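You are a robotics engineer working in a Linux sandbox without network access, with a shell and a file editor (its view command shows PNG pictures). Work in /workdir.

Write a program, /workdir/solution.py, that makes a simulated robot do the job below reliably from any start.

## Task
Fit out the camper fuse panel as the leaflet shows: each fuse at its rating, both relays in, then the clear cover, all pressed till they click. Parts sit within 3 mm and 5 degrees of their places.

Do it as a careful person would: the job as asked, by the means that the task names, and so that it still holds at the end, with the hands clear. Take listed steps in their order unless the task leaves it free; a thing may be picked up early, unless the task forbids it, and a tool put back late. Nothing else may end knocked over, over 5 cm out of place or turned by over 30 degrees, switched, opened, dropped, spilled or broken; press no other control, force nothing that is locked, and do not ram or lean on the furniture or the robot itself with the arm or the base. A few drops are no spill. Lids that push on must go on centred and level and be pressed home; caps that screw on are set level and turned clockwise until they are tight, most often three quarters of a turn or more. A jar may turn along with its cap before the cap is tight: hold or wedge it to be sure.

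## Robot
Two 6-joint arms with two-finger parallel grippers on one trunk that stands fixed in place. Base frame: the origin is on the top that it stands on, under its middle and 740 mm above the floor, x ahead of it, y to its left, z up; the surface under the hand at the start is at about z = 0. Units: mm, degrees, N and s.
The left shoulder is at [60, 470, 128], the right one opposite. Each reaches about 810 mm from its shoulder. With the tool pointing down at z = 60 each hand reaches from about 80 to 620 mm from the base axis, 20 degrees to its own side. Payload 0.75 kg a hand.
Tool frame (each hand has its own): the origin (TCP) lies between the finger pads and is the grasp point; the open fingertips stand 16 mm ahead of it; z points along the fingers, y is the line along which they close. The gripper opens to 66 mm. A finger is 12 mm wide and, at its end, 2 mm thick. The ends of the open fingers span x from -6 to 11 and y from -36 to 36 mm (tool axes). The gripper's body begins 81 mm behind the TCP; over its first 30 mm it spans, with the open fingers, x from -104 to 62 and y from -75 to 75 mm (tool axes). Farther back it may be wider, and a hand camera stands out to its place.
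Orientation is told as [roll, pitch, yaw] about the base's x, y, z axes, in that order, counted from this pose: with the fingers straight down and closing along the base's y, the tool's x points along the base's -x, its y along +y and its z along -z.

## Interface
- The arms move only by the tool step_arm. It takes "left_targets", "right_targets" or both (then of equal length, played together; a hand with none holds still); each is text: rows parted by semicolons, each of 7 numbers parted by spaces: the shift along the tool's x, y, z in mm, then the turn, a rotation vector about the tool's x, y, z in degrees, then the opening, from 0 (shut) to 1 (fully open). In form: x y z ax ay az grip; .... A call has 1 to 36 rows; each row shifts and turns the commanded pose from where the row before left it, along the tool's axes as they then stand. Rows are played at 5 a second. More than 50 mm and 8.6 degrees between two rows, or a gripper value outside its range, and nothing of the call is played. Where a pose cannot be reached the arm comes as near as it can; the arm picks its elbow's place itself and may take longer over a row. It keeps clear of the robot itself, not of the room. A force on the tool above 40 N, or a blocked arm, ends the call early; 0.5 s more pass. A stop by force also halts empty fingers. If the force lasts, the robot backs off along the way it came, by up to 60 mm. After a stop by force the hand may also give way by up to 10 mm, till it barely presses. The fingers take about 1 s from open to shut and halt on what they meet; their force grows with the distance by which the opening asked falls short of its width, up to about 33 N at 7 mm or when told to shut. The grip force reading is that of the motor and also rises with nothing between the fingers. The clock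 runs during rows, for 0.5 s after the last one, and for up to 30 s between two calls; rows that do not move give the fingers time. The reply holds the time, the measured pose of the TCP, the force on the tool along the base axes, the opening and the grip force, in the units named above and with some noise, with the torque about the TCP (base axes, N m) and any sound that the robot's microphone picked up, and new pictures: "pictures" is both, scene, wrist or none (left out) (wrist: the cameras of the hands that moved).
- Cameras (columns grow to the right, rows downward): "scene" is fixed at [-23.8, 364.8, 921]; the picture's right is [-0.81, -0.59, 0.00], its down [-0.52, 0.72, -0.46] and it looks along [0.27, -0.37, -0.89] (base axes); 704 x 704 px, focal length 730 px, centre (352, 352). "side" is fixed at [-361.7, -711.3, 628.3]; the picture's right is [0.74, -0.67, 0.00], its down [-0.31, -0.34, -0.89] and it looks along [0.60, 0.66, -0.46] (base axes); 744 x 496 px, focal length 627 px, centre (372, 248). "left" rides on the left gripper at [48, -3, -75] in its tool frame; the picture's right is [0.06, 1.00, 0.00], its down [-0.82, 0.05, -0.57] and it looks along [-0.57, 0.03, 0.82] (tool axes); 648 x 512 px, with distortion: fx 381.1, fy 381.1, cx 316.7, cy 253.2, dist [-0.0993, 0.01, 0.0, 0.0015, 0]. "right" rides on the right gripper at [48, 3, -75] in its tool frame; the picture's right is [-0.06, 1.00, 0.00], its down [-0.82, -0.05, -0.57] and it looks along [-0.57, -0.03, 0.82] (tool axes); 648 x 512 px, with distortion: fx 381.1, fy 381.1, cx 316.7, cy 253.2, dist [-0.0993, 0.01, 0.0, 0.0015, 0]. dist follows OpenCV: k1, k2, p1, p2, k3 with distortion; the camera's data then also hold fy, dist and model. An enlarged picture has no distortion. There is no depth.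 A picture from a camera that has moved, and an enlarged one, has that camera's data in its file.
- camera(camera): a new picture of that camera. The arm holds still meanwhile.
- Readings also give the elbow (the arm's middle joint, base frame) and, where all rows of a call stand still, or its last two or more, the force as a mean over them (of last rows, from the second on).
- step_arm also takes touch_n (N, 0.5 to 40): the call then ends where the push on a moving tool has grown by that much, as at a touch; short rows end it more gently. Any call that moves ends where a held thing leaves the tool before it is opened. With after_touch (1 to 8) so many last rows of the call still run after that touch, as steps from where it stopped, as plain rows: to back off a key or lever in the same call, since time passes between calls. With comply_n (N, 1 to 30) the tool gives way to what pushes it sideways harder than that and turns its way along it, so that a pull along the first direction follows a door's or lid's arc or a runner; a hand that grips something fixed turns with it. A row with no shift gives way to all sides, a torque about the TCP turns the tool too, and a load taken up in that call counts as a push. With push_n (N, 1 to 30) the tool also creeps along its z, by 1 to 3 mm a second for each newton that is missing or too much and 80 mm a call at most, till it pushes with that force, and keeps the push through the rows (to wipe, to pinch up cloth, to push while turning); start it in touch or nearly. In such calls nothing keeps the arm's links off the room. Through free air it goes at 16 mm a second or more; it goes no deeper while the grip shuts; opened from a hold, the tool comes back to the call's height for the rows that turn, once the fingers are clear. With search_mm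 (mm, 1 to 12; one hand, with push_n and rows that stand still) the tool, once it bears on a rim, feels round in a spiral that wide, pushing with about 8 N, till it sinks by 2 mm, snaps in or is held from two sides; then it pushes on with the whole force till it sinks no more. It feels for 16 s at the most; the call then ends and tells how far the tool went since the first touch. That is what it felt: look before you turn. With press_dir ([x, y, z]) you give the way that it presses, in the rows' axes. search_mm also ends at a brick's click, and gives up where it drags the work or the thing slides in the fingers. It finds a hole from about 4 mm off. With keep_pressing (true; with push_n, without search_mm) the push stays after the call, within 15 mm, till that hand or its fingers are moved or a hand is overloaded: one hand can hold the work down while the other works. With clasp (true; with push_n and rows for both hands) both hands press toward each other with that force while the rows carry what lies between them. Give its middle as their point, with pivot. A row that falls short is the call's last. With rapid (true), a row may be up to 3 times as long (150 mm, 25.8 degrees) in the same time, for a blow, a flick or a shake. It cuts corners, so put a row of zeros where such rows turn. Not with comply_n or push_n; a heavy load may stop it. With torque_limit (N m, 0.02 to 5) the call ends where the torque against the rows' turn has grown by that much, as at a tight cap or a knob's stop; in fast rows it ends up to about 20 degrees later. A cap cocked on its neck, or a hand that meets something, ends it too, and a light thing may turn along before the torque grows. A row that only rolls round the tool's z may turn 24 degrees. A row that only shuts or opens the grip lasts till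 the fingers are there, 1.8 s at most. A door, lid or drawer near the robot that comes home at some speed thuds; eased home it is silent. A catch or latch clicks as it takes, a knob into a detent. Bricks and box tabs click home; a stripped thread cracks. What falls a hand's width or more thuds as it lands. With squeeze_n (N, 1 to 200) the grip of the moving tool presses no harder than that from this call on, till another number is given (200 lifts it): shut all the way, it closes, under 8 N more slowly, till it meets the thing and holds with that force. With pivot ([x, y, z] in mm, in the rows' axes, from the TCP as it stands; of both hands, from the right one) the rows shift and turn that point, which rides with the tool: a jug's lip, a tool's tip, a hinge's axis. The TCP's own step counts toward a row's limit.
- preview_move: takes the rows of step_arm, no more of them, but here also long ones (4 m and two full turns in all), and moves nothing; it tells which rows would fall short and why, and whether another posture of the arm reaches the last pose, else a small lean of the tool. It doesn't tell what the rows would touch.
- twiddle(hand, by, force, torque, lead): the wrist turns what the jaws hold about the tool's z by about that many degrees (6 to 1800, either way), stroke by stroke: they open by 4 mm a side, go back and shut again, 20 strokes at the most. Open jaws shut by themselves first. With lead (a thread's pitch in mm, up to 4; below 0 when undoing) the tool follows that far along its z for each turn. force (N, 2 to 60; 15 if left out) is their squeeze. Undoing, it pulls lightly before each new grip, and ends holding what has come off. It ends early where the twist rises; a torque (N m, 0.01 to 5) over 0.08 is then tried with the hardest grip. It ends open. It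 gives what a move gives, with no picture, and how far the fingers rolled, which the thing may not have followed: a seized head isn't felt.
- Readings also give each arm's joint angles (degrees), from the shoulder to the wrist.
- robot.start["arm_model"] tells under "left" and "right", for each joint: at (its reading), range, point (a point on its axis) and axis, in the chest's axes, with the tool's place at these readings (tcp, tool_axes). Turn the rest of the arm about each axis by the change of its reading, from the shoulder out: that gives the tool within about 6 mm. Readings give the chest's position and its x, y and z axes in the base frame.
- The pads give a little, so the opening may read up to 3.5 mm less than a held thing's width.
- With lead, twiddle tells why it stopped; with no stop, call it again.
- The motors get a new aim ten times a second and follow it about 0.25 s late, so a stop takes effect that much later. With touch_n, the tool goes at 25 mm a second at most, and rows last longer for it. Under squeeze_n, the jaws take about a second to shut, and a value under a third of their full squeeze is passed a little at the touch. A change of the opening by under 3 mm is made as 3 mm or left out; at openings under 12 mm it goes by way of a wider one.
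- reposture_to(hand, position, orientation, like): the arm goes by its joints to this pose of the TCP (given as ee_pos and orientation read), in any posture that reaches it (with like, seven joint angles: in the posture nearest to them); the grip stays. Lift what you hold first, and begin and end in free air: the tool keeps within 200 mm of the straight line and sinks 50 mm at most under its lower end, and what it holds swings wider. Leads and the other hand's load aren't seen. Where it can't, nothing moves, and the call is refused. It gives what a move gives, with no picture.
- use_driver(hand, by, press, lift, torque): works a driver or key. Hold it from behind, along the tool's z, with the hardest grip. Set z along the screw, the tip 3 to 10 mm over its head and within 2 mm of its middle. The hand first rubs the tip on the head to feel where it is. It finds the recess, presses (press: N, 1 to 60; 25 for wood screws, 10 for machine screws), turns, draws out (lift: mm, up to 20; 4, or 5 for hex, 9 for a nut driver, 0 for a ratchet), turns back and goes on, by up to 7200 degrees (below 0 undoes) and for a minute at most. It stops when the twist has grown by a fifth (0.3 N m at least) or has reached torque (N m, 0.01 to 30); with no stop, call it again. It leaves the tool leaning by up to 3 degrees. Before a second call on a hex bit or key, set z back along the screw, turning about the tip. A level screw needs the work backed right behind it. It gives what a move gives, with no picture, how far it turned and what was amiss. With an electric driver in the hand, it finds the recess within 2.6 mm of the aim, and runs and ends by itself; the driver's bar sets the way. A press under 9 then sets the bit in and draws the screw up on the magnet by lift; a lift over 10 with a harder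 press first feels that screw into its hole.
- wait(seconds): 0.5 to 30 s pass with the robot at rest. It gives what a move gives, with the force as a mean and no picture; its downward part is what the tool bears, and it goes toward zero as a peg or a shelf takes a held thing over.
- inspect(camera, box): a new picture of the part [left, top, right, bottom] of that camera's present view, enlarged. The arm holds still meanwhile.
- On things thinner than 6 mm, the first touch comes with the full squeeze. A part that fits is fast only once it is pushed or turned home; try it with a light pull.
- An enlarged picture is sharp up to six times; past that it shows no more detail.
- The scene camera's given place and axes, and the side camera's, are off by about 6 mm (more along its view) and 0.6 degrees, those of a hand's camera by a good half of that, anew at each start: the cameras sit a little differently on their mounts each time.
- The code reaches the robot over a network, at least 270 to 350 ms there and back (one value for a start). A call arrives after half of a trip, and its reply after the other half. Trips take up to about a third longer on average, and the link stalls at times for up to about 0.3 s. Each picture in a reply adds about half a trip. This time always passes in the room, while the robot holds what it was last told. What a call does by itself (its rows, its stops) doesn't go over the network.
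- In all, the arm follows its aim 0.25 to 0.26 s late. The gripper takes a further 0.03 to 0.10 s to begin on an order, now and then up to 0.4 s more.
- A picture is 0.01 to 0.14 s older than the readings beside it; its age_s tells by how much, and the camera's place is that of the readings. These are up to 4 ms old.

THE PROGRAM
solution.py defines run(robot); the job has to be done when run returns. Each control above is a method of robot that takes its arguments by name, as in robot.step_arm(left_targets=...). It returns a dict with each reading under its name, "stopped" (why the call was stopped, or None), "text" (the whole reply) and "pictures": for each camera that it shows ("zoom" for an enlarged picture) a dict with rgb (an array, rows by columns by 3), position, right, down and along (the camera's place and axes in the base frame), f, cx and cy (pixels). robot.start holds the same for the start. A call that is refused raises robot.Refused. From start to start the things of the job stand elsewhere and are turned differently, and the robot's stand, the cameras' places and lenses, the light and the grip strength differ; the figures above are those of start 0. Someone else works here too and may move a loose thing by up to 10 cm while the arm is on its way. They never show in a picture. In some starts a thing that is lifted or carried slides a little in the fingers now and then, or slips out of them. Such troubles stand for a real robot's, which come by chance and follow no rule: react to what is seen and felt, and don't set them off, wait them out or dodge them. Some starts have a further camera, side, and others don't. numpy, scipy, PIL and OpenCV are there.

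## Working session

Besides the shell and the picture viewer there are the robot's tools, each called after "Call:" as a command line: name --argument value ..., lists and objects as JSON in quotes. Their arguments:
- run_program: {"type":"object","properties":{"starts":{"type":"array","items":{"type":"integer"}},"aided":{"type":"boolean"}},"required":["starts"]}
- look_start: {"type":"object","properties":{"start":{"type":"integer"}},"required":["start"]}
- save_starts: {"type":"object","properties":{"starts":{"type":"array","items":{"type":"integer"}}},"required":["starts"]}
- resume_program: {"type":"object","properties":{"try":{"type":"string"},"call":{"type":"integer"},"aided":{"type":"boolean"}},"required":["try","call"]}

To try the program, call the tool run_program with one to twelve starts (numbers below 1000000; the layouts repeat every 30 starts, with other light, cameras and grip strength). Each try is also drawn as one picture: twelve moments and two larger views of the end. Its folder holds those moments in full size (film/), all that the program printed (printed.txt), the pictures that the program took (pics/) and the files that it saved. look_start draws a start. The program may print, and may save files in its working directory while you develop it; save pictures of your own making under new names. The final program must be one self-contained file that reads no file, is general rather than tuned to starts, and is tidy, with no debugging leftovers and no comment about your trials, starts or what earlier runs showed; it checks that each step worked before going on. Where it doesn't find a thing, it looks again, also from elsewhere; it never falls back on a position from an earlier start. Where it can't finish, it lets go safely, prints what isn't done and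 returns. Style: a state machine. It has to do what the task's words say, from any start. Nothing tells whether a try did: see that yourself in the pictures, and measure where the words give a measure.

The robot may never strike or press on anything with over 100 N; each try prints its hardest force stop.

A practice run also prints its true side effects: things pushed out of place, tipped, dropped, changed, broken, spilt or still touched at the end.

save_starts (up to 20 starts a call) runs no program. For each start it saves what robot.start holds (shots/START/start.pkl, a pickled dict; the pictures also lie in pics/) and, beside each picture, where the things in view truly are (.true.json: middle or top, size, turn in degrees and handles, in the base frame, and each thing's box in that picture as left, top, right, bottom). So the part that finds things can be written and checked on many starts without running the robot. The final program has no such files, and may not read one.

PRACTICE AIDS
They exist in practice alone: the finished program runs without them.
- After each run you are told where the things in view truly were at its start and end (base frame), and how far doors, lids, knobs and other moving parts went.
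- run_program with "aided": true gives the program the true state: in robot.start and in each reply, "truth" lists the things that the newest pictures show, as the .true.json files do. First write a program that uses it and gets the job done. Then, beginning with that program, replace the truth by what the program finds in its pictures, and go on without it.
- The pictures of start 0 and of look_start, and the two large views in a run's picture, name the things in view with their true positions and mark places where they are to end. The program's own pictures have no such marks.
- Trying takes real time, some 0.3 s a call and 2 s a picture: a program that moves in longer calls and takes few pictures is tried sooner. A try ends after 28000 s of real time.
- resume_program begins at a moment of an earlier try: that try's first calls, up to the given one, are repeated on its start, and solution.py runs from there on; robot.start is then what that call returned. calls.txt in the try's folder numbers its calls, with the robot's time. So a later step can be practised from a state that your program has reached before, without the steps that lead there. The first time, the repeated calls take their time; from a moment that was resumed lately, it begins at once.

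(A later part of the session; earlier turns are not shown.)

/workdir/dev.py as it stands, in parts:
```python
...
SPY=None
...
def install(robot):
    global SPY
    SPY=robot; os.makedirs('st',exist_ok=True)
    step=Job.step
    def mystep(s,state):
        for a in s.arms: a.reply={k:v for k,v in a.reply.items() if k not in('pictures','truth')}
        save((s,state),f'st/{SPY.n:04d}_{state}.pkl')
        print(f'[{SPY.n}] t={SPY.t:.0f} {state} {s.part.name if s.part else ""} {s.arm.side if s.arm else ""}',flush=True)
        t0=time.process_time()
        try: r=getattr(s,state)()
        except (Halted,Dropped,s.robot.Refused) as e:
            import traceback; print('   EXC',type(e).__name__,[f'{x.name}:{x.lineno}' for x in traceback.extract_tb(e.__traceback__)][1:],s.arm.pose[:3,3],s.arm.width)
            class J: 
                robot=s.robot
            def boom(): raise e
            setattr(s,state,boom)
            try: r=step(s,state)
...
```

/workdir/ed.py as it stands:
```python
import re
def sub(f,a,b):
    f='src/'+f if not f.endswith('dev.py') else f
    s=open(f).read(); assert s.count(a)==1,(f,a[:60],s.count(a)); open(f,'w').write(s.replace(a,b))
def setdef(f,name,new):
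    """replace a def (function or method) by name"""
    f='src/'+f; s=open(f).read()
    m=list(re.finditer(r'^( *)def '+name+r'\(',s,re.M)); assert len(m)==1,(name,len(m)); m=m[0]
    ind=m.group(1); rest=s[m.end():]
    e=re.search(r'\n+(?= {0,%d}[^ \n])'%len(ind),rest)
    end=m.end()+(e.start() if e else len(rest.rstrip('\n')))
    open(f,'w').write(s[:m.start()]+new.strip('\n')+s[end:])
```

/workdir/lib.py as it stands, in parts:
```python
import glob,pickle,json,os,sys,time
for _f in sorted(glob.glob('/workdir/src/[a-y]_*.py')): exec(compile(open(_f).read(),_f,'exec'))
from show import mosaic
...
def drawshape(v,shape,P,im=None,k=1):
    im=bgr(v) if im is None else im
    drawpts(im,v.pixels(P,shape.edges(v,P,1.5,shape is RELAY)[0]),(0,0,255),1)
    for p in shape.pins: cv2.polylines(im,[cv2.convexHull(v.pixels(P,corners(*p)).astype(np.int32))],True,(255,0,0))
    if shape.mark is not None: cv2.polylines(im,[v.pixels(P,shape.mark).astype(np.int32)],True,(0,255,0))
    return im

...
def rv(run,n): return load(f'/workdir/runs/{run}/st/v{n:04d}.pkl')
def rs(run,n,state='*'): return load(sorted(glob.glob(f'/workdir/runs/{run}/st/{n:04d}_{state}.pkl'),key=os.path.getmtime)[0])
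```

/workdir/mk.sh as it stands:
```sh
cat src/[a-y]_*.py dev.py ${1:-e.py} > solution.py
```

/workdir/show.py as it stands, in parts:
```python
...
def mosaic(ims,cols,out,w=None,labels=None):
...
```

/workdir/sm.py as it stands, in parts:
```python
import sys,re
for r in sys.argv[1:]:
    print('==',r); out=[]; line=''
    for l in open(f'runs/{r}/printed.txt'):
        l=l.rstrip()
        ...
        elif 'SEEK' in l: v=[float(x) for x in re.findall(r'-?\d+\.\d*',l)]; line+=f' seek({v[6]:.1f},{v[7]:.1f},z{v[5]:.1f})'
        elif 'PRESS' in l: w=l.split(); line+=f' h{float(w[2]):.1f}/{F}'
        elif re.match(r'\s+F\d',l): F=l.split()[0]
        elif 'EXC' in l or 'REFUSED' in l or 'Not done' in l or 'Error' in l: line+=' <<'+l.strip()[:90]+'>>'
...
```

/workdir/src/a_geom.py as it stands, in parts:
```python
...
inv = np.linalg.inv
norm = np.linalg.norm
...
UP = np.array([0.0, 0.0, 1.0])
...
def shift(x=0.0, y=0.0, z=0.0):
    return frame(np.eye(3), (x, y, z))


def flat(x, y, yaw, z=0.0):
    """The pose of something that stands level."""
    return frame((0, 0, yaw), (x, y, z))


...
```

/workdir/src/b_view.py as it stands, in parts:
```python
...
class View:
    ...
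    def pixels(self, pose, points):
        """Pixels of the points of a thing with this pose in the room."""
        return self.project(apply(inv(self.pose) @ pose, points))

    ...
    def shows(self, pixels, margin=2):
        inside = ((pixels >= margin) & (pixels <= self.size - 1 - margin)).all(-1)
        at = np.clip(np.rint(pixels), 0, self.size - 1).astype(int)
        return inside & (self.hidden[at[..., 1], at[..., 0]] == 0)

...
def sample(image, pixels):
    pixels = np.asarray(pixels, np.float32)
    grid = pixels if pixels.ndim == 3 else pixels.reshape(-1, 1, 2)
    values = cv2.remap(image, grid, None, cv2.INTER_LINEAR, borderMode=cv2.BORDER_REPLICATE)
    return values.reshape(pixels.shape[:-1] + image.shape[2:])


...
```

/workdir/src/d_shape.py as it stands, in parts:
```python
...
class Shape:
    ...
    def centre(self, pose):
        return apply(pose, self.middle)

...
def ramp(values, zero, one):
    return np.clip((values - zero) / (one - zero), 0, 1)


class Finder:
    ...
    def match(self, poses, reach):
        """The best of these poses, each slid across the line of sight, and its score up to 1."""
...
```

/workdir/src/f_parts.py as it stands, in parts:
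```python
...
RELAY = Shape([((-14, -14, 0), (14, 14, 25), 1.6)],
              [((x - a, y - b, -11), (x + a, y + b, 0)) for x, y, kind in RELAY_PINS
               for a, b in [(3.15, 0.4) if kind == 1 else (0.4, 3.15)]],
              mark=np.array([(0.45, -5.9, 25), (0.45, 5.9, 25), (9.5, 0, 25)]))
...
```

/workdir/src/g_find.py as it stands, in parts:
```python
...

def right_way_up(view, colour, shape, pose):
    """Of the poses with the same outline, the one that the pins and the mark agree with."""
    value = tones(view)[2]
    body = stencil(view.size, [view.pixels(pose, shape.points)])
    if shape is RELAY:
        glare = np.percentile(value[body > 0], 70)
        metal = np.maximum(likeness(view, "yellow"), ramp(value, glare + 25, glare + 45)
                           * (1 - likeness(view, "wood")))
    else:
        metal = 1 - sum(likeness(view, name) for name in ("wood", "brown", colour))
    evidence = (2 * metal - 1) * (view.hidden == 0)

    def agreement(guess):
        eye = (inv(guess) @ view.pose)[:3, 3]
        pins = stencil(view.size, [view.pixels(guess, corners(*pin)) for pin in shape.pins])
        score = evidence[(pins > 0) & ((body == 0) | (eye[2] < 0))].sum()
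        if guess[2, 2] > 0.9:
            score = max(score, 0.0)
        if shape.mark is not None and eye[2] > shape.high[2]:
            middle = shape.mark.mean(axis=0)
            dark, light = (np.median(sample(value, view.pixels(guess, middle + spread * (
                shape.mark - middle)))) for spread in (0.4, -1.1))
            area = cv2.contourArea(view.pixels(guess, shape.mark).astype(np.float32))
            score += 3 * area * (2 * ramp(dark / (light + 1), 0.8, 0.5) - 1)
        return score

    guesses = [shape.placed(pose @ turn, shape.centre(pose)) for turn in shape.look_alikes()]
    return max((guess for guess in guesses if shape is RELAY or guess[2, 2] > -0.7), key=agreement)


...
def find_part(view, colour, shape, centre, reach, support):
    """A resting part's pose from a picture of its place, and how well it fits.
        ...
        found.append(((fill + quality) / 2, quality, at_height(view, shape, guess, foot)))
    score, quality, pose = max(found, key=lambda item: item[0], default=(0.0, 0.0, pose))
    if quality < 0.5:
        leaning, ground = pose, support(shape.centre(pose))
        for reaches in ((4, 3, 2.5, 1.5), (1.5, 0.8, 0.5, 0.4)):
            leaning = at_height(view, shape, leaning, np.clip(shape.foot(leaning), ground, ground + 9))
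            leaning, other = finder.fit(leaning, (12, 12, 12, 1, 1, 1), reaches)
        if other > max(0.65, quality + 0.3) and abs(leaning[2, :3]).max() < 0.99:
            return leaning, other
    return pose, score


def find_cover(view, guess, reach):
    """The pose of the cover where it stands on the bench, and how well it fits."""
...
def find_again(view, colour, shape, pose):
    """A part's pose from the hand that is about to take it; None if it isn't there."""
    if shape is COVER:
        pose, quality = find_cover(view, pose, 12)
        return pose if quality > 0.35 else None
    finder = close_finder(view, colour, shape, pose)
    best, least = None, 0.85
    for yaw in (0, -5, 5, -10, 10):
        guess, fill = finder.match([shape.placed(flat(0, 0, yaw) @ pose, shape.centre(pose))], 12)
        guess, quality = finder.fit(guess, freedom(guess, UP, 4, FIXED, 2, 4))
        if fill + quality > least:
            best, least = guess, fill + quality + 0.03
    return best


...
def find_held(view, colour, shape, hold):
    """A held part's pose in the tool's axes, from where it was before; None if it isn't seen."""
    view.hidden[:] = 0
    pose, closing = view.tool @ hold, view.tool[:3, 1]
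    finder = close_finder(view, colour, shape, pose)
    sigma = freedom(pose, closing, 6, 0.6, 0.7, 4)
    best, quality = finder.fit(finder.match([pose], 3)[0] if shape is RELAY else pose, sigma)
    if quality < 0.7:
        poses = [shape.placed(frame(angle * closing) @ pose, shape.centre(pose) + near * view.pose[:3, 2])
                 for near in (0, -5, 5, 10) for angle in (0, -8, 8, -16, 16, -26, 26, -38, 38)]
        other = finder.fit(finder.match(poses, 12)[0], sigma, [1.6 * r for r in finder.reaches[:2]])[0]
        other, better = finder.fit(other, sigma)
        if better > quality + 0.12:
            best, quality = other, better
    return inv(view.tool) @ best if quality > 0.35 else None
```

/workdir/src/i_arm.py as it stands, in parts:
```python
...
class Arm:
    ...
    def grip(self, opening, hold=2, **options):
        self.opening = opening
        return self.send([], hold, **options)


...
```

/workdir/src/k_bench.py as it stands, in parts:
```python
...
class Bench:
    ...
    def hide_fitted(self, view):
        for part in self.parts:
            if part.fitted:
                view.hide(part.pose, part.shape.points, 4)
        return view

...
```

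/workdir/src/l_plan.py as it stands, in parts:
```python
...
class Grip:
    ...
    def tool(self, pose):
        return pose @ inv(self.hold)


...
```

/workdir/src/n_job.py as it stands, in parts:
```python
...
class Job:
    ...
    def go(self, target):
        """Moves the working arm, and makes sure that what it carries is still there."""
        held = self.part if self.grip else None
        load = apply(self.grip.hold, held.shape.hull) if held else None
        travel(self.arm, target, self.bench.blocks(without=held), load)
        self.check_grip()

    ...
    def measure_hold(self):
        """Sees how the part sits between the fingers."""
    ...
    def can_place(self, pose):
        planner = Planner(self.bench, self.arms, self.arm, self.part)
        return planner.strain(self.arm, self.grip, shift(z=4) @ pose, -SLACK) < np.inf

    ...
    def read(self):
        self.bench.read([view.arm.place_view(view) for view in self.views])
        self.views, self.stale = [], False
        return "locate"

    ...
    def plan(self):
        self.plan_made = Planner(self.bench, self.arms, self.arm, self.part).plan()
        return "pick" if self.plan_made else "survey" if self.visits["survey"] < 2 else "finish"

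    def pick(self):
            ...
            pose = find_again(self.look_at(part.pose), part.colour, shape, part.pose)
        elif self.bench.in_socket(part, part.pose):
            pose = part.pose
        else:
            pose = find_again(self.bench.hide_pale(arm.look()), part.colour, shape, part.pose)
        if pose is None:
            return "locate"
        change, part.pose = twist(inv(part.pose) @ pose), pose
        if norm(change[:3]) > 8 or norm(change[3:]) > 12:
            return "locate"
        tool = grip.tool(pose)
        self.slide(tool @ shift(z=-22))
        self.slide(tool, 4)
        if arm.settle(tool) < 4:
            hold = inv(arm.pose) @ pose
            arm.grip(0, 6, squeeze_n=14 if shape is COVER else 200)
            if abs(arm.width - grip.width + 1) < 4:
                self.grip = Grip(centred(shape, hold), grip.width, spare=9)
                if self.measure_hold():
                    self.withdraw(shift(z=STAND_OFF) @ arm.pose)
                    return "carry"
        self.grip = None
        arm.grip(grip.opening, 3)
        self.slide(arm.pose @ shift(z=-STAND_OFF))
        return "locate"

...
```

View /workdir/v/a.png

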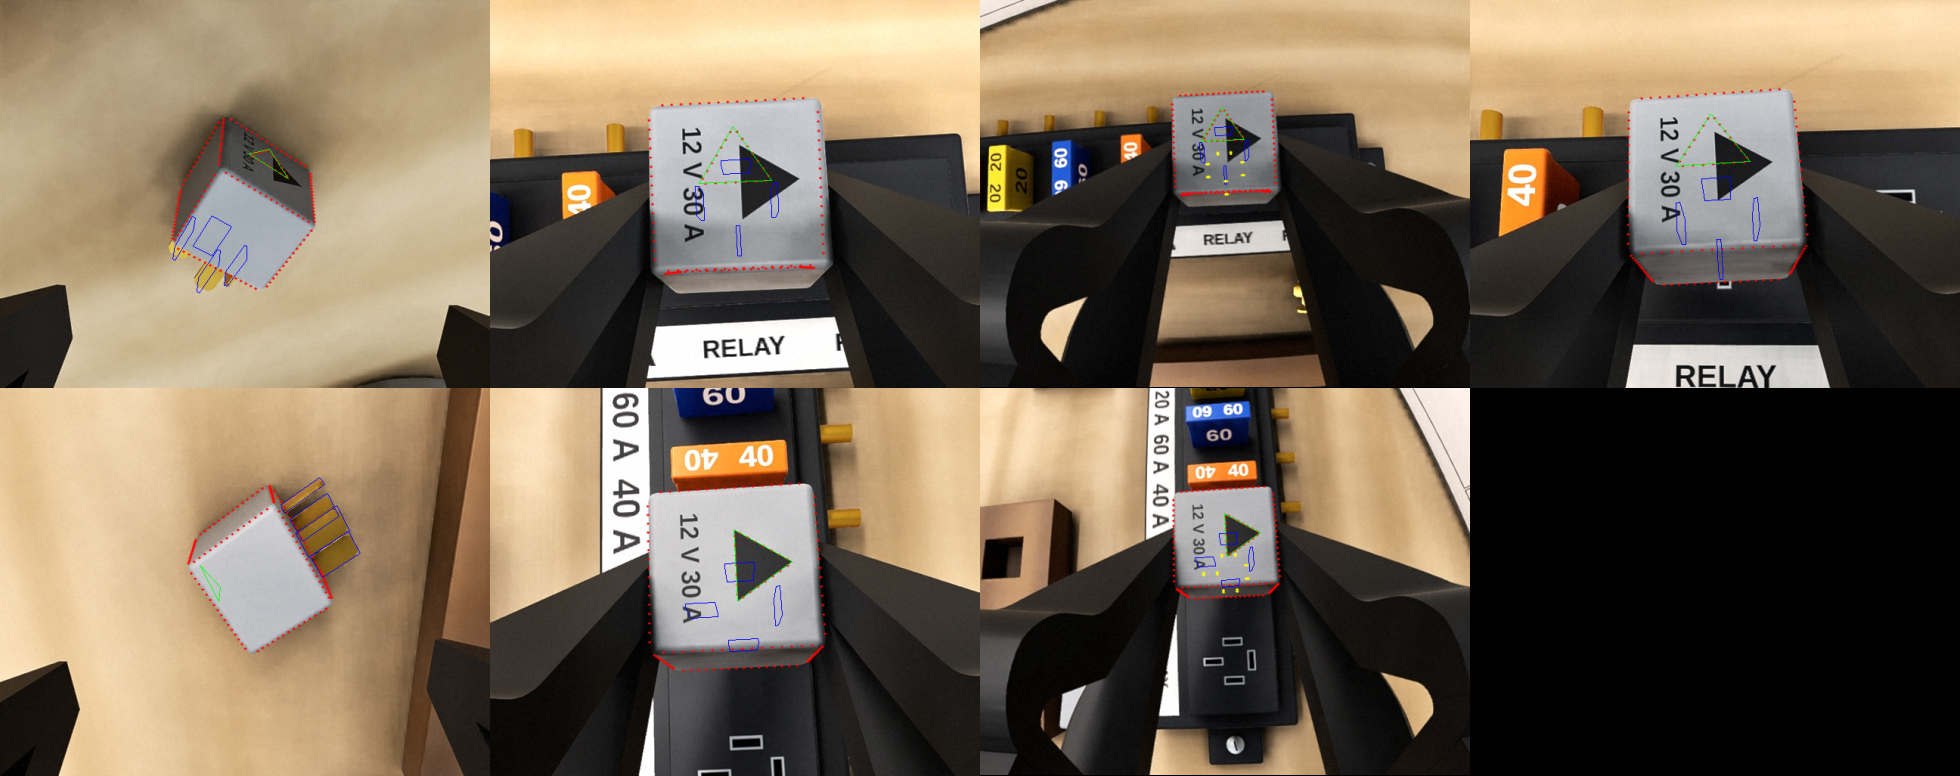

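```bash
cd /workdir; cat > p1.py <<'E'
from ed import *
sub('g_find.py','''def right_way_up(view, colour, shape, pose):''','''def mark_darkness(view, shape, pose):
    """How much darker than the top face the place of the mark is; 0 if the top is out of sight."""
    sight = (inv(pose) @ view.pose)[:3, 3] - shape.mark[0]
    middle = shape.mark.mean(axis=0)
    mark = np.vstack([middle + spread * (shape.mark - middle) for spread in (0.15, 0.35, 0.55, -0.25)])
    face = [(x, y, middle[2]) for x in range(-10, 11, 4) for y in range(-10, 11, 4)]
    mark, face = view.pixels(pose, mark), view.pixels(pose, np.array(face))
    if sight[2] < 0.17 * norm(sight) or view.shows(face).mean() < 0.7:
        return 0.0
    return 1 - np.median(sample(view.grey, mark)) / (np.percentile(sample(view.grey, face), 60) + 1)


def keyed(view, shape, pose):
    """The pose turned about its axis so that the mark is in place, if that can be seen."""
    if shape.mark is None:
        return pose
    poses = [pose @ flat(0, 0, yaw) for yaw in (0, 90, 180, 270)]
    darkness = np.array([mark_darkness(view, shape, guess) for guess in poses])
    second, first = np.sort(darkness)[-2:]
    return poses[darkness.argmax()] if first > max(second, 0) + 0.15 else pose


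def right_way_up(view, colour, shape, pose):''')
sub('g_find.py','''    return pose, score


def find_cover''','''    return keyed(view, shape, pose), score


def find_cover''')
sub('g_find.py','            return leaning, other\n','            return keyed(view, shape, leaning), other\n')
sub('g_find.py','            best, least = guess, fill + quality + 0.03','            best, least = keyed(view, shape, guess), fill + quality + 0.03')
sub('g_find.py','    return inv(view.tool) @ best if quality > 0.35 else None','    return inv(view.tool) @ keyed(view, shape, best) if quality > 0.35 else None')
sub('n_job.py','''        if norm(change[:3]) > 8 or norm(change[3:]) > 12:
            return "locate"''','''        if norm(change[:3]) > 8 or norm(change[3:]) > 12:
            return "plan"''')
sub('n_job.py','''        self.measure_hold()
        self.go(shift(z=30) @ self.grip.tool(plan.target))
        self.measure_hold()
        if not''','''        self.measure_hold()
        if self.can_place(plan.target):
            self.go(shift(z=30) @ self.grip.tool(plan.target))
            self.measure_hold()
        if not''')
E
python p1.py; sh mk.sh; cat > t34.py <<'E'
from lib import *
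import re
ims=[]
for R in sys.argv[1:]:
    L=open(f'runs/{R}/printed.txt').read().split('\n'); st=None
    for l in L:
        m=re.match(r'\[(\d+)\] t=\d+ (\w+) (.*)',l)
        if m: st=m; continue
        m=re.match(r'\s+find_part v(\d+)',l)
        if m and 'relay' in st[3]:
            v=rv(R,int(m[1])); j=rs(R,int(st[1]),'locate')[0]; v=j.bench.hide_fitted(v)
            P,q=find_part(v,'grey',RELAY,RELAY.centre(j.part.pose),28,j.bench.support)
            d=np.array([mark_darkness(v,RELAY,P@flat(0,0,y)) for y in(0,90,180,270)])
            print(R,m[1],round(q,2),d); im=drawshape(v,RELAY,P); c=v.pixels(P,RELAY.middle).astype(int).clip(150,v.size-150)
            im=im[c[1]-150:c[1]+150,c[0]-150:c[0]+150].copy(); cv2.putText(im,f'{R[9:]} {m[1]} {q:.2f}',(3,18),0,.6,(0,0,255),2); ims.append(im)
mosaic(ims,7,'v/a.png',280)
E
python t34.py 032_start0 032_start1 032_start3 024_start9 024_start15
```

```text
032_start0 297 0.78 [0. 0. 0. 0.]
032_start0 327 0.78 [0.7  0.04 0.   0.01]
032_start0 372 0.78 [0. 0. 0. 0.]
032_start0 400 0.88 [ 0.64  0.02  0.   -0.01]
032_start1 297 0.82 [0. 0. 0. 0.]
032_start1 353 0.82 [ 0.75  0.08  0.   -0.  ]
032_start1 382 0.82 [0.69 0.04 0.01 0.02]
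032_start1 411 0.81 [0. 0. 0. 0.]
032_start1 439 0.75 [ 0.79  0.06  0.   -0.01]
032_start3 270 0.78 [0. 0. 0. 0.]
032_start3 299 0.73 [ 0.84  0.08 -0.   -0.03]
032_start3 374 0.8 [0. 0. 0. 0.]
032_start3 422 0.73 [0. 0. 0. 0.]
032_start3 450 0.79 [ 0.78  0.02 -0.01 -0.02]
024_start9 332 0.78 [0. 0. 0. 0.]
024_start9 336 0.0 [0. 0. 0. 0.]
024_start9 357 0.83 [0. 0. 0. 0.]
024_start9 386 0.7 [0. 0. 0. 0.]
024_start9 449 0.77 [0. 0. 0. 0.]
024_start9 476 0.64 [0. 0. 0. 0.]
024_start9 501 0.77 [ 0.78  0.02  0.02 -0.  ]
024_start15 329 0.76 [0. 0. 0. 0.]
024_start15 395 0.7 [0.71 0.   0.   0.  ]
024_start15 423 0.82 [ 0.66  0.02 -0.   -0.01]
```

View /workdir/v/a.png

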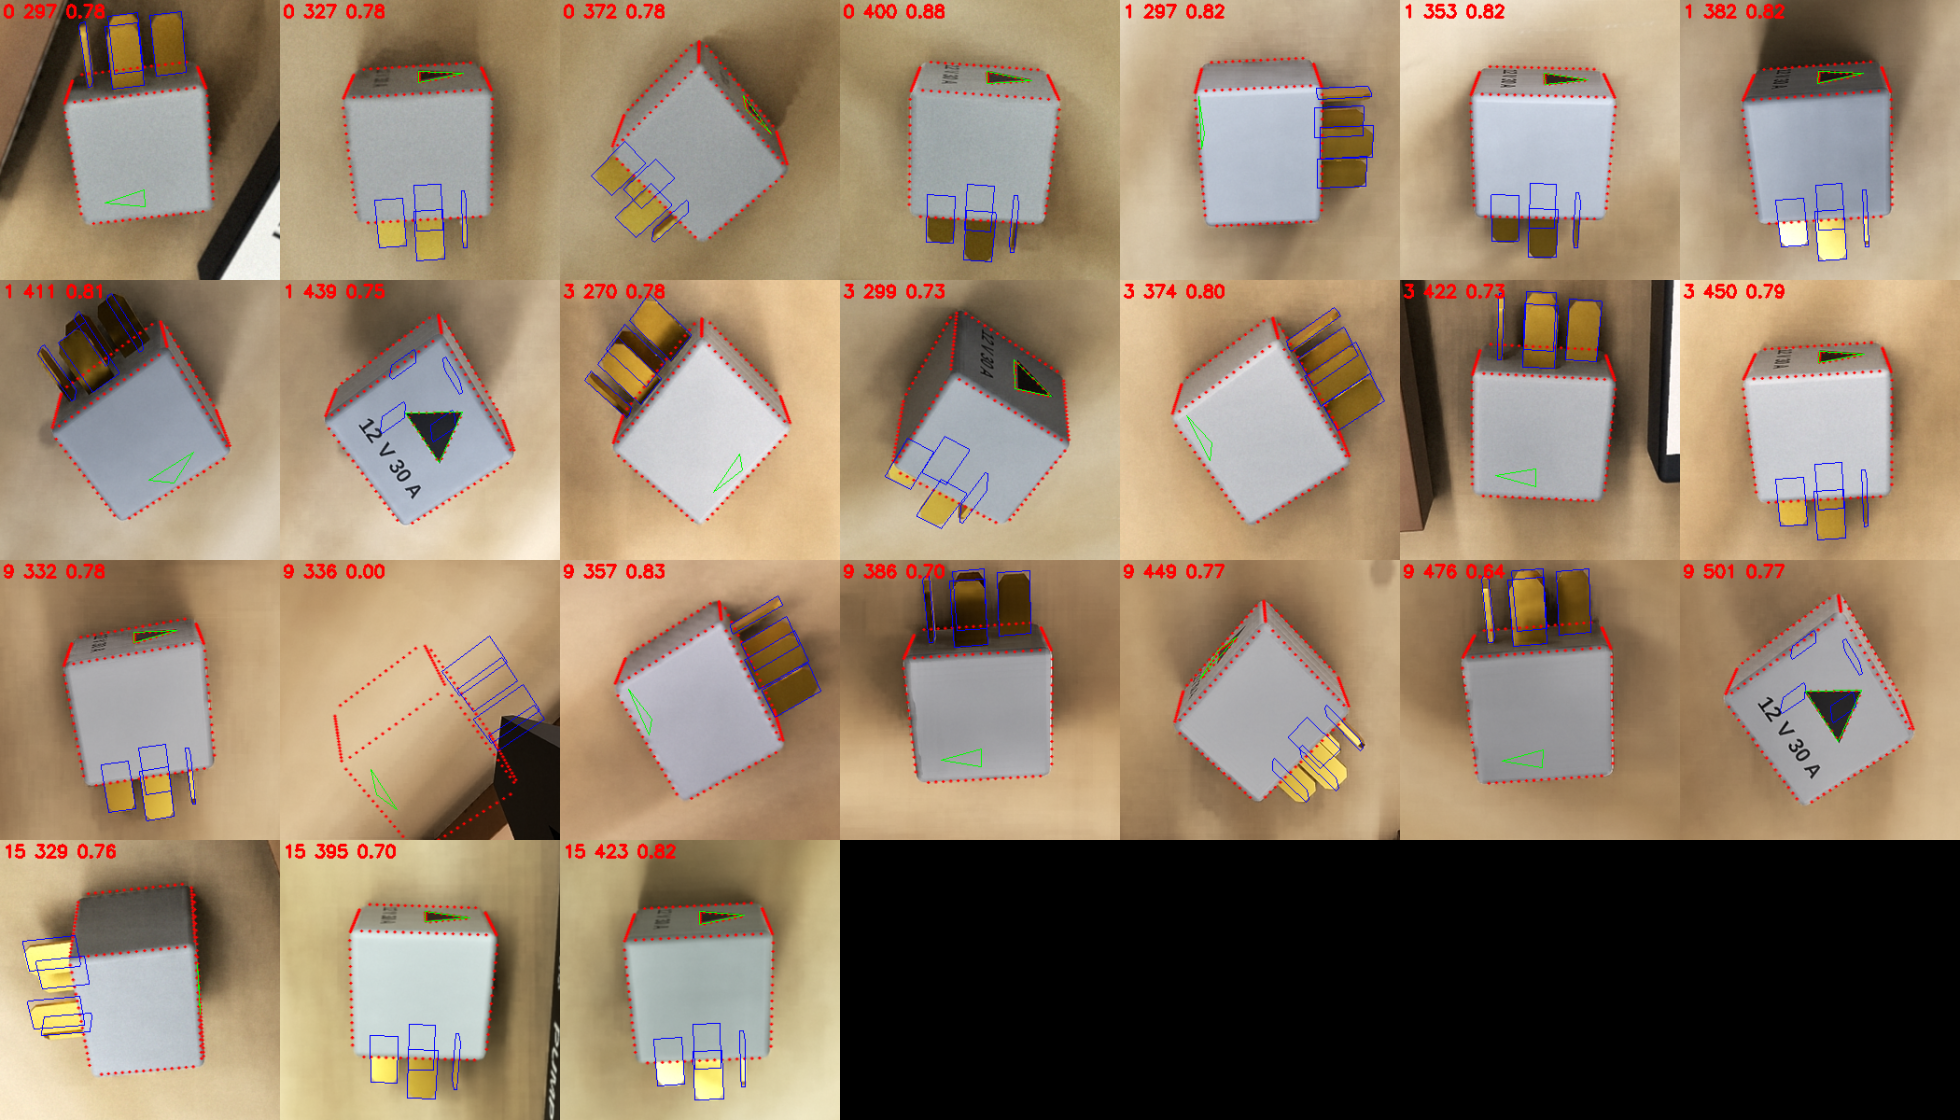

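```bash
cd /workdir; cat > p1.py <<'E'
from ed import *
sub('g_find.py','''            middle = shape.mark.mean(axis=0)
            dark, light = (np.median(sample(value, view.pixels(guess, middle + spread * (
                shape.mark - middle)))) for spread in (0.4, -1.1))
            area = cv2.contourArea(view.pixels(guess, shape.mark).astype(np.float32))
            score += 3 * area * (2 * ramp(dark / (light + 1), 0.8, 0.5) - 1)
''','''            area = cv2.contourArea(view.pixels(guess, shape.mark).astype(np.float32))
            score += 3 * area * (2 * ramp(mark_darkness(view, shape, guess), 0.15, 0.45) - 1)
''')
setdef('g_find.py','mark_darkness','''def mark_darkness(view, shape, pose):
    """How much darker the place of the mark is than the top face as a whole, up to 1."""
    middle = shape.mark.mean(axis=0)
    mark = np.vstack([middle + spread * (shape.mark - middle) for spread in (0.15, 0.35, 0.55, -0.25)])
    face = np.array([(x, y, middle[2]) for x in range(-10, 11, 4) for y in range(-10, 11, 4)])
    dark, light = (sample(view.grey, view.pixels(pose, points)) for points in (mark, face))
    return 1 - np.median(dark) / (np.percentile(light, 60) + 1)
''')
setdef('g_find.py','keyed','''def keyed(view, shape, pose):
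    """The pose turned about its axis so that the mark is in place, if that can be seen."""
    sight = (inv(pose) @ view.pose)[:3, 3] - shape.high * UP
    if (shape.mark is None or sight[2] < 0.17 * norm(sight)
            or not view.shows(view.pixels(pose, shape.high * UP))):
        return pose
    poses = [pose @ flat(0, 0, yaw) for yaw in (0, 90, 180, 270)]
    darkness = np.array([mark_darkness(view, shape, guess) for guess in poses])
    second, first = np.sort(darkness)[-2:]
    return poses[darkness.argmax()] if first > max(second, 0) + 0.35 else pose
''')
sub('dev.py',"    SPY=robot; os.makedirs('st',exist_ok=True)\n","    SPY=robot; os.makedirs('st',exist_ok=True)\n    import builtins; _lf=open('log.txt','w')\n    def _pr(*a,**k):\n        builtins.print(*a,file=_lf,flush=True)\n        if a and str(a[0]).startswith('Not done'): builtins.print(*a)\n    globals()['print']=_pr\n")
s=open('sm.py').read().replace("open(f'runs/{r}/printed.txt')","open(f'runs/{r}/log.txt' if os.path.exists(f'runs/{r}/log.txt') else f'runs/{r}/printed.txt')").replace('import sys,re','import sys,re,os')
s=s.replace("line+=f' h{float(w[2]):.1f}/{F}'","line+=f' h{float(w[2]):.1f}/{F}'; F='F0'").replace("F=l.split()[0]","F=max(F,l.split()[0],key=lambda x:int(x[1:]))").replace("line=''\n","line=''; F='F0'\n",1)
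s=s.replace("for r in sys.argv[1:]:","import glob\nfor r in [os.path.basename(x) for a in sys.argv[1:] for x in sorted(glob.glob('runs/'+a+('' if '_' in a else '_*')))]:")
open('sm.py','w').write(s)
E
python p1.py; sh mk.sh; grep -n "def shows" -A8 src/b_view.py; grep -n "self.high" src/d_shape.py | head -3; python t34.py 032_start3 024_start15 032_start0; python sm.py 032_start0 | head -4
```

```text
47:    def shows(self, pixels, margin=2):
48-        inside = ((pixels >= margin) & (pixels <= self.size - 1 - margin)).all(-1)
49-        at = np.clip(np.rint(pixels), 0, self.size - 1).astype(int)
50-        return inside & (self.hidden[at[..., 1], at[..., 0]] == 0)
51-
52-    def hide(self, pose, points, margin=0):
53-        """Marks the hull of these points as something that blocks the view."""
54-        points = apply(inv(self.pose) @ pose, points)
55-        shares = np.linspace(0, 0.5, 9)[:, None, None, None]
54:        self.low, self.high = self.points.min(axis=0), self.points.max(axis=0)
55:        self.middle, self.size = (self.low + self.high) / 2, self.high - self.low
59:        self.hull = np.vstack([self.all_points, surface_points(self.low, self.high, 30)])
032_start3 270 0.78 [0.02 0.01 0.   0.  ]
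032_start3 299 0.73 [ 0.84  0.06 -0.01 -0.04]
032_start3 374 0.8 [0.01 0.   0.01 0.01]
032_start3 422 0.73 [0.02 0.01 0.01 0.01]
032_start3 450 0.79 [ 0.78  0.02 -0.01 -0.02]
024_start15 329 0.76 [-0.01  0.38  0.44  0.08]
024_start15 395 0.7 [ 0.71  0.03 -0.01 -0.01]
024_start15 423 0.82 [ 0.66  0.02 -0.   -0.01]
032_start0 297 0.78 [0.02 0.03 0.02 0.02]
032_start0 327 0.78 [0.7  0.04 0.03 0.01]
032_start0 372 0.78 [ 0.54  0.   -0.01 -0.05]
032_start0 400 0.88 [ 0.64  0.02  0.   -0.01]
== 032_start0
30 A fuse t=0: STA0 SUR3 CAL22 LOC40 q.49 SUR42 LOC61 q.69 r-10>-10/0.4 PIC63 INS75 slip(10d,3mm) seek(1.2,-0.8,z6.3) PRE89 snap h1.3/F25
50 A fuse t=254: LOC111 q.89 r-10>-10/0.1 PIC113 INS128 t/o seek(1.0,-0.7,z5.3) PRE142 snap h1.2/F25
20 A fuse t=362: LOC160 q.82 r10>10/0.1 PIC162 INS176 seek(-0.9,-1.9,z7.7) PRE187 snap h0.9/F26
```

Call:
run_program --starts '[4,5,6,7,8,10,11,12]' --aided true

```text
start 4: the program ran to its end; ended at 1078 s after 498 calls; force stops 1, the hardest at 43 N; side effects: none; picture: runs/033_start4/film.png
truly, at the start (base frame, mm): blue blade fuse middle [263.0, 134.0, 24.0], turned -118.0 degrees; yellow blade fuse middle [245.0, 98.0, 24.0], turned -118.0 degrees; orange blade fuse middle [207.0, 28.0, 24.0], turned -118.0 degrees; green blade fuse middle [188.0, -7.0, 24.0], turned -118.0 degrees; red blade fuse middle [169.0, -43.0, 24.0], turned -118.0 degrees; cube relay middle [174.0, -163.0, 14.0], turned 50.0 degrees; cube relay middle [162.0, -281.0, 14.0], turned 99.0 degrees; clear fuse cover middle [358.0, -346.0, 20.0], turned 12.0 degrees; purple blade fuse middle [226.0, 63.0, 24.0], turned -118.0 degrees; leaflet middle [499.0, -60.0, 133.0], turned -92.0 degrees; fuse holder middle [216.0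, 45.0, 10.0], turned -118.0 degrees; relay holder middle [225.0, -175.0, 10.0], turned -90.0 degrees
truly, at the end (base frame, mm): blue blade fuse middle [350.0, -90.0, 34.0], turned 90.0 degrees; yellow blade fuse middle [350.0, -59.0, 34.0], turned -90.0 degrees; orange blade fuse middle [350.0, -121.0, 35.0], turned -90.0 degrees; green blade fuse middle [350.0, 3.0, 35.0], turned 90.0 degrees; red blade fuse middle [350.0, -28.0, 34.0], turned 90.0 degrees; cube relay middle [350.0, -160.0, 37.0], turned -90.0 degrees; cube relay middle [350.0, -200.0, 37.0], turned -91.0 degrees; clear fuse cover middle [350.0, -100.0, 42.0], turned -90.0 degrees; safety goggles middle [620.0, -600.0, 37.0], turned -76.0 degrees; relay holder middle [225.0, -175.0, 10.0], turned -90.0 degrees; padlock middle [640.0, 420.0, 8.0], turned -50.0 degrees

start 5: the program ran to its end; ended at 688 s after 257 calls; force stops 0; side effects: none; picture: runs/033_start5/film.png
truly, at the start (base frame, mm): blue blade fuse middle [193.0, 173.0, 24.0], turned -81.0 degrees; yellow blade fuse middle [200.0, 134.0, 24.0], turned -81.0 degrees; orange blade fuse middle [212.0, 55.0, 24.0], turned -81.0 degrees; green blade fuse middle [219.0, 15.0, 24.0], turned -81.0 degrees; red blade fuse middle [225.0, -24.0, 24.0], turned -81.0 degrees; cube relay middle [239.0, -90.0, 14.0], turned 72.0 degrees; cube relay middle [132.0, -235.0, 14.0], turned 66.0 degrees; clear fuse cover middle [463.0, -442.0, 20.0], turned 96.0 degrees; relay holder middle [225.0, -225.0, 10.0], turned -90.0 degrees; purple blade fuse middle [206.0, 94.0, 24.0], turned -81.0 degrees; fuse holder middle [209.0, 74.0, 10.0], turned -81.0 degrees; leaflet middle [567.0, -15.0, 133.0], turned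 -76.0 degrees
truly, at the end (base frame, mm): blue blade fuse middle [194.0, 170.0, 24.0], turned -81.0 degrees; yellow blade fuse middle [350.0, -109.0, 34.0], turned 90.0 degrees; orange blade fuse middle [213.0, 52.0, 24.0], turned -81.0 degrees; green blade fuse middle [350.0, -47.0, 35.0], turned 90.0 degrees; red blade fuse middle [350.0, -78.0, 35.0], turned 90.0 degrees; cube relay middle [239.0, -90.0, 14.0], turned 72.0 degrees; cube relay middle [132.0, -235.0, 14.0], turned 66.0 degrees; clear fuse cover middle [463.0, -442.0, 20.0], turned 96.0 degrees; relay holder middle [225.0, -225.0, 10.0], turned -90.0 degrees; safety goggles middle [620.0, -650.0, 37.0], turned -76.0 degrees
Not done: 60 A fuse
Not done: 40 A fuse
Not done: first relay
Not done: second relay
Not done: cover

start 6: the program ran to its end; ended at 877 s after 433 calls; force stops 0; side effects: none; picture: runs/033_start6/film.png
truly, at the start (base frame, mm): blue blade fuse middle [142.0, 141.0, 24.0], turned -74.0 degrees; yellow blade fuse middle [153.0, 103.0, 24.0], turned -74.0 degrees; orange blade fuse middle [175.0, 26.0, 24.0], turned -74.0 degrees; green blade fuse middle [185.0, -13.0, 24.0], turned -74.0 degrees; red blade fuse middle [196.0, -52.0, 24.0], turned -74.0 degrees; cube relay middle [139.0, -123.0, 14.0], turned -140.0 degrees; cube relay middle [210.0, -283.0, 14.0], turned -27.0 degrees; clear fuse cover middle [384.0, -402.0, 20.0], turned -142.0 degrees; purple blade fuse middle [164.0, 64.0, 24.0], turned -74.0 degrees; leaflet middle [589.0, -8.0, 133.0], turned -80.0 degrees; fuse holder middle [169.0, 45.0, 10.0], turned -74.0 degrees; relay holder middle [225.0, -175.0, 10.0], turned -90.0 degrees
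truly, at the end (base frame, mm): blue blade fuse middle [350.0, -90.0, 35.0], turned -90.0 degrees; yellow blade fuse middle [350.0, -59.0, 35.0], turned 90.0 degrees; orange blade fuse middle [350.0, -121.0, 34.0], turned 90.0 degrees; green blade fuse middle [350.0, 3.0, 34.0], turned 90.0 degrees; red blade fuse middle [350.0, -28.0, 34.0], turned -90.0 degrees; cube relay middle [350.0, -160.0, 37.0], turned -90.0 degrees; cube relay middle [350.0, -200.0, 37.0], turned -90.0 degrees; clear fuse cover middle [350.0, -100.0, 42.0], turned 90.0 degrees; safety goggles middle [620.0, -600.0, 37.0], turned -76.0 degrees; relay holder middle [225.0, -174.0, 10.0], turned -90.0 degrees

start 7: the program ran to its end; ended at 975 s after 472 calls; force stops 0; side effects: none; picture: runs/033_start7/film.png
truly, at the start (base frame, mm): blue blade fuse middle [320.0, 141.0, 24.0], turned -108.0 degrees; yellow blade fuse middle [307.0, 103.0, 24.0], turned -108.0 degrees; orange blade fuse middle [282.0, 27.0, 24.0], turned -108.0 degrees; green blade fuse middle [270.0, -11.0, 24.0], turned -108.0 degrees; red blade fuse middle [257.0, -49.0, 24.0], turned -108.0 degrees; cube relay middle [334.0, -153.0, 14.0], turned 42.0 degrees; cube relay middle [154.0, -93.0, 14.0], turned -171.0 degrees; clear fuse cover middle [389.0, -368.0, 20.0], turned 156.0 degrees; purple blade fuse middle [295.0, 65.0, 24.0], turned -108.0 degrees; relay holder middle [275.0, -175.0, 10.0], turned -90.0 degrees; fuse holder middle [288.0, 46.0, 10.0], turned -108.0 degrees; leaflet middle [583.0, -53.0, 133.0], turned -85.0 degrees
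truly, at the end (base frame, mm): blue blade fuse middle [400.0, -90.0, 34.0], turned -90.0 degrees; yellow blade fuse middle [400.0, -59.0, 35.0], turned 90.0 degrees; orange blade fuse middle [400.0, -121.0, 35.0], turned -90.0 degrees; green blade fuse middle [400.0, 3.0, 34.0], turned -90.0 degrees; red blade fuse middle [400.0, -28.0, 35.0], turned -90.0 degrees; cube relay middle [400.0, -200.0, 37.0], turned -90.0 degrees; cube relay middle [400.0, -160.0, 38.0], turned -90.0 degrees; clear fuse cover middle [400.0, -100.0, 42.0], turned 90.0 degrees; relay holder middle [275.0, -175.0, 10.0], turned -90.0 degrees; safety goggles middle [670.0, -600.0, 37.0], turned -76.0 degrees

start 8: the program ran to its end; ended at 987 s after 477 calls; force stops 0; side effects: camper relay is still touched; picture: runs/033_start8/film.png
truly, at the start (base frame, mm): blue blade fuse middle [250.0, 119.0, 24.0], turned -92.0 degrees; yellow blade fuse middle [249.0, 79.0, 24.0], turned -92.0 degrees; orange blade fuse middle [247.0, -1.0, 24.0], turned -92.0 degrees; green blade fuse middle [246.0, -41.0, 24.0], turned -92.0 degrees; red blade fuse middle [245.0, -81.0, 24.0], turned -92.0 degrees; cube relay middle [167.0, -129.0, 14.0], turned -156.0 degrees; cube relay middle [208.0, -188.0, 14.0], turned -106.0 degrees; clear fuse cover middle [366.0, -480.0, 20.0], turned 59.0 degrees; purple blade fuse middle [248.0, 39.0, 24.0], turned -92.0 degrees; fuse holder middle [248.0, 19.0, 10.0], turned -92.0 degrees; relay holder middle [275.0, -225.0, 10.0], turned -90.0 degrees; leaflet middle [584.0, 13.0, 133.0], turned -81.0 degrees
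truly, at the end (base frame, mm): blue blade fuse middle [400.0, -140.0, 34.0], turned 90.0 degrees; yellow blade fuse middle [400.0, -109.0, 35.0], turned 90.0 degrees; orange blade fuse middle [400.0, -171.0, 34.0], turned -90.0 degrees; green blade fuse middle [400.0, -47.0, 35.0], turned -90.0 degrees; red blade fuse middle [400.0, -78.0, 35.0], turned 90.0 degrees; cube relay middle [130.0, -139.0, 14.0], turned -155.0 degrees; cube relay middle [305.0, -467.0, 254.0], turned 115.0 degrees; clear fuse cover middle [366.0, -480.0, 20.0], turned 59.0 degrees; relay holder middle [275.0, -225.0, 10.0], turned -90.0 degrees
Not done: first relay
Not done: second relay
Not done: cover

start 10: the program ran to its end; ended at 976 s after 463 calls; force stops 1, the hardest at 50 N; side effects: none; picture: runs/033_start10/film.png
truly, at the start (base frame, mm): blue blade fuse middle [275.0, 264.0, 24.0], turned -104.0 degrees; yellow blade fuse middle [265.0, 225.0, 24.0], turned -104.0 degrees; orange blade fuse middle [246.0, 148.0, 24.0], turned -104.0 degrees; green blade fuse middle [236.0, 109.0, 24.0], turned -104.0 degrees; red blade fuse middle [226.0, 70.0, 24.0], turned -104.0 degrees; cube relay middle [149.0, -54.0, 14.0], turned -39.0 degrees; cube relay middle [245.0, -200.0, 14.0], turned 53.0 degrees; clear fuse cover middle [306.0, -320.0, 20.0], turned 0.0 degrees; relay holder middle [225.0, -75.0, 10.0], turned -90.0 degrees; purple blade fuse middle [256.0, 187.0, 24.0], turned -104.0 degrees; fuse holder middle [251.0, 167.0, 10.0], turned -104.0 degrees; leaflet middle [614.0, 108.0, 133.0], turned -88.0 degrees
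truly, at the end (base frame, mm): blue blade fuse middle [350.0, 10.0, 34.0], turned 90.0 degrees; yellow blade fuse middle [350.0, 41.0, 35.0], turned -90.0 degrees; orange blade fuse middle [350.0, -21.0, 34.0], turned 90.0 degrees; green blade fuse middle [350.0, 103.0, 34.0], turned -90.0 degrees; red blade fuse middle [350.0, 72.0, 35.0], turned -90.0 degrees; cube relay middle [350.0, -60.0, 37.0], turned -90.0 degrees; cube relay middle [350.0, -100.0, 37.0], turned -90.0 degrees; clear fuse cover middle [306.0, -320.0, 20.0], turned 0.0 degrees; purple blade fuse middle [257.0, 186.0, 24.0], turned -104.0 degrees; safety goggles middle [620.0, -500.0, 37.0], turned -76.0 degrees; fuse holder middle [254.0, 166.0, 10.0], turned -104.0 degrees; padlock middle [640.0, 520.0, 8.0], turned -50.0 degrees
Not done: cover

start 11: the program ran to its end; ended at 1368 s after 642 calls; force stops 2, the hardest at 46 N; side effects: none; picture: runs/033_start11/film.png
truly, at the start (base frame, mm): blue blade fuse middle [174.0, 143.0, 24.0], turned -101.0 degrees; yellow blade fuse middle [166.0, 103.0, 24.0], turned -101.0 degrees; orange blade fuse middle [151.0, 25.0, 24.0], turned -101.0 degrees; green blade fuse middle [144.0, -15.0, 24.0], turned -101.0 degrees; red blade fuse middle [137.0, -54.0, 24.0], turned -101.0 degrees; cube relay middle [283.0, 8.0, 14.0], turned -38.0 degrees; cube relay middle [361.0, -222.0, 14.0], turned -22.0 degrees; clear fuse cover middle [372.0, -347.0, 20.0], turned 150.0 degrees; relay holder middle [275.0, -125.0, 10.0], turned -90.0 degrees; leaflet middle [572.0, 117.0, 133.0], turned -88.0 degrees; purple blade fuse middle [159.0, 64.0, 24.0], turned -101.0 degrees; fuse holder middle [155.0, 44.0, 10.0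], turned -101.0 degrees
truly, at the end (base frame, mm): blue blade fuse middle [400.0, -40.0, 35.0], turned 90.0 degrees; yellow blade fuse middle [400.0, -9.0, 35.0], turned -90.0 degrees; orange blade fuse middle [400.0, -71.0, 34.0], turned -90.0 degrees; green blade fuse middle [400.0, 53.0, 35.0], turned -90.0 degrees; red blade fuse middle [400.0, 22.0, 35.0], turned -90.0 degrees; cube relay middle [400.0, -150.0, 37.0], turned -90.0 degrees; cube relay middle [400.0, -110.0, 37.0], turned -90.0 degrees; clear fuse cover middle [450.0, -94.0, 24.0], turned 90.0 degrees; safety goggles middle [670.0, -550.0, 37.0], turned -76.0 degrees; relay holder middle [275.0, -125.0, 10.0], turned -90.0 degrees
Not done: cover

start 12: the program ran to its end; ended at 993 s after 482 calls; force stops 0; side effects: none; picture: runs/033_start12/film.png
truly, at the start (base frame, mm): blue blade fuse middle [326.0, 197.0, 24.0], turned -104.0 degrees; yellow blade fuse middle [317.0, 158.0, 24.0], turned -104.0 degrees; orange blade fuse middle [298.0, 81.0, 24.0], turned -104.0 degrees; green blade fuse middle [289.0, 42.0, 24.0], turned -104.0 degrees; red blade fuse middle [280.0, 3.0, 24.0], turned -104.0 degrees; cube relay middle [188.0, -185.0, 14.0], turned -134.0 degrees; cube relay middle [282.0, -278.0, 14.0], turned 66.0 degrees; clear fuse cover middle [478.0, -305.0, 20.0], turned -170.0 degrees; purple blade fuse middle [308.0, 119.0, 24.0], turned -104.0 degrees; fuse holder middle [303.0, 100.0, 10.0], turned -104.0 degrees; relay holder middle [275.0, -125.0, 10.0], turned -90.0 degrees; leaflet middle [626.0, 81.0, 133.0], turned -93.0 degrees
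truly, at the end (base frame, mm): blue blade fuse middle [400.0, -40.0, 35.0], turned 90.0 degrees; yellow blade fuse middle [400.0, -9.0, 35.0], turned -90.0 degrees; orange blade fuse middle [400.0, -71.0, 35.0], turned -90.0 degrees; green blade fuse middle [400.0, 53.0, 35.0], turned -90.0 degrees; red blade fuse middle [400.0, 22.0, 35.0], turned -90.0 degrees; cube relay middle [399.0, -110.0, 38.0], turned -90.0 degrees; cube relay middle [400.0, -150.0, 38.0], turned -90.0 degrees; clear fuse cover middle [400.0, -50.0, 42.0], turned 90.0 degrees; safety goggles middle [670.0, -550.0, 37.0], turned -76.0 degrees; purple blade fuse middle [305.0, 121.0, 24.0], turned -105.0 degrees; relay holder middle [275.0, -125.0, 10.0], turned -90.0 degrees
```

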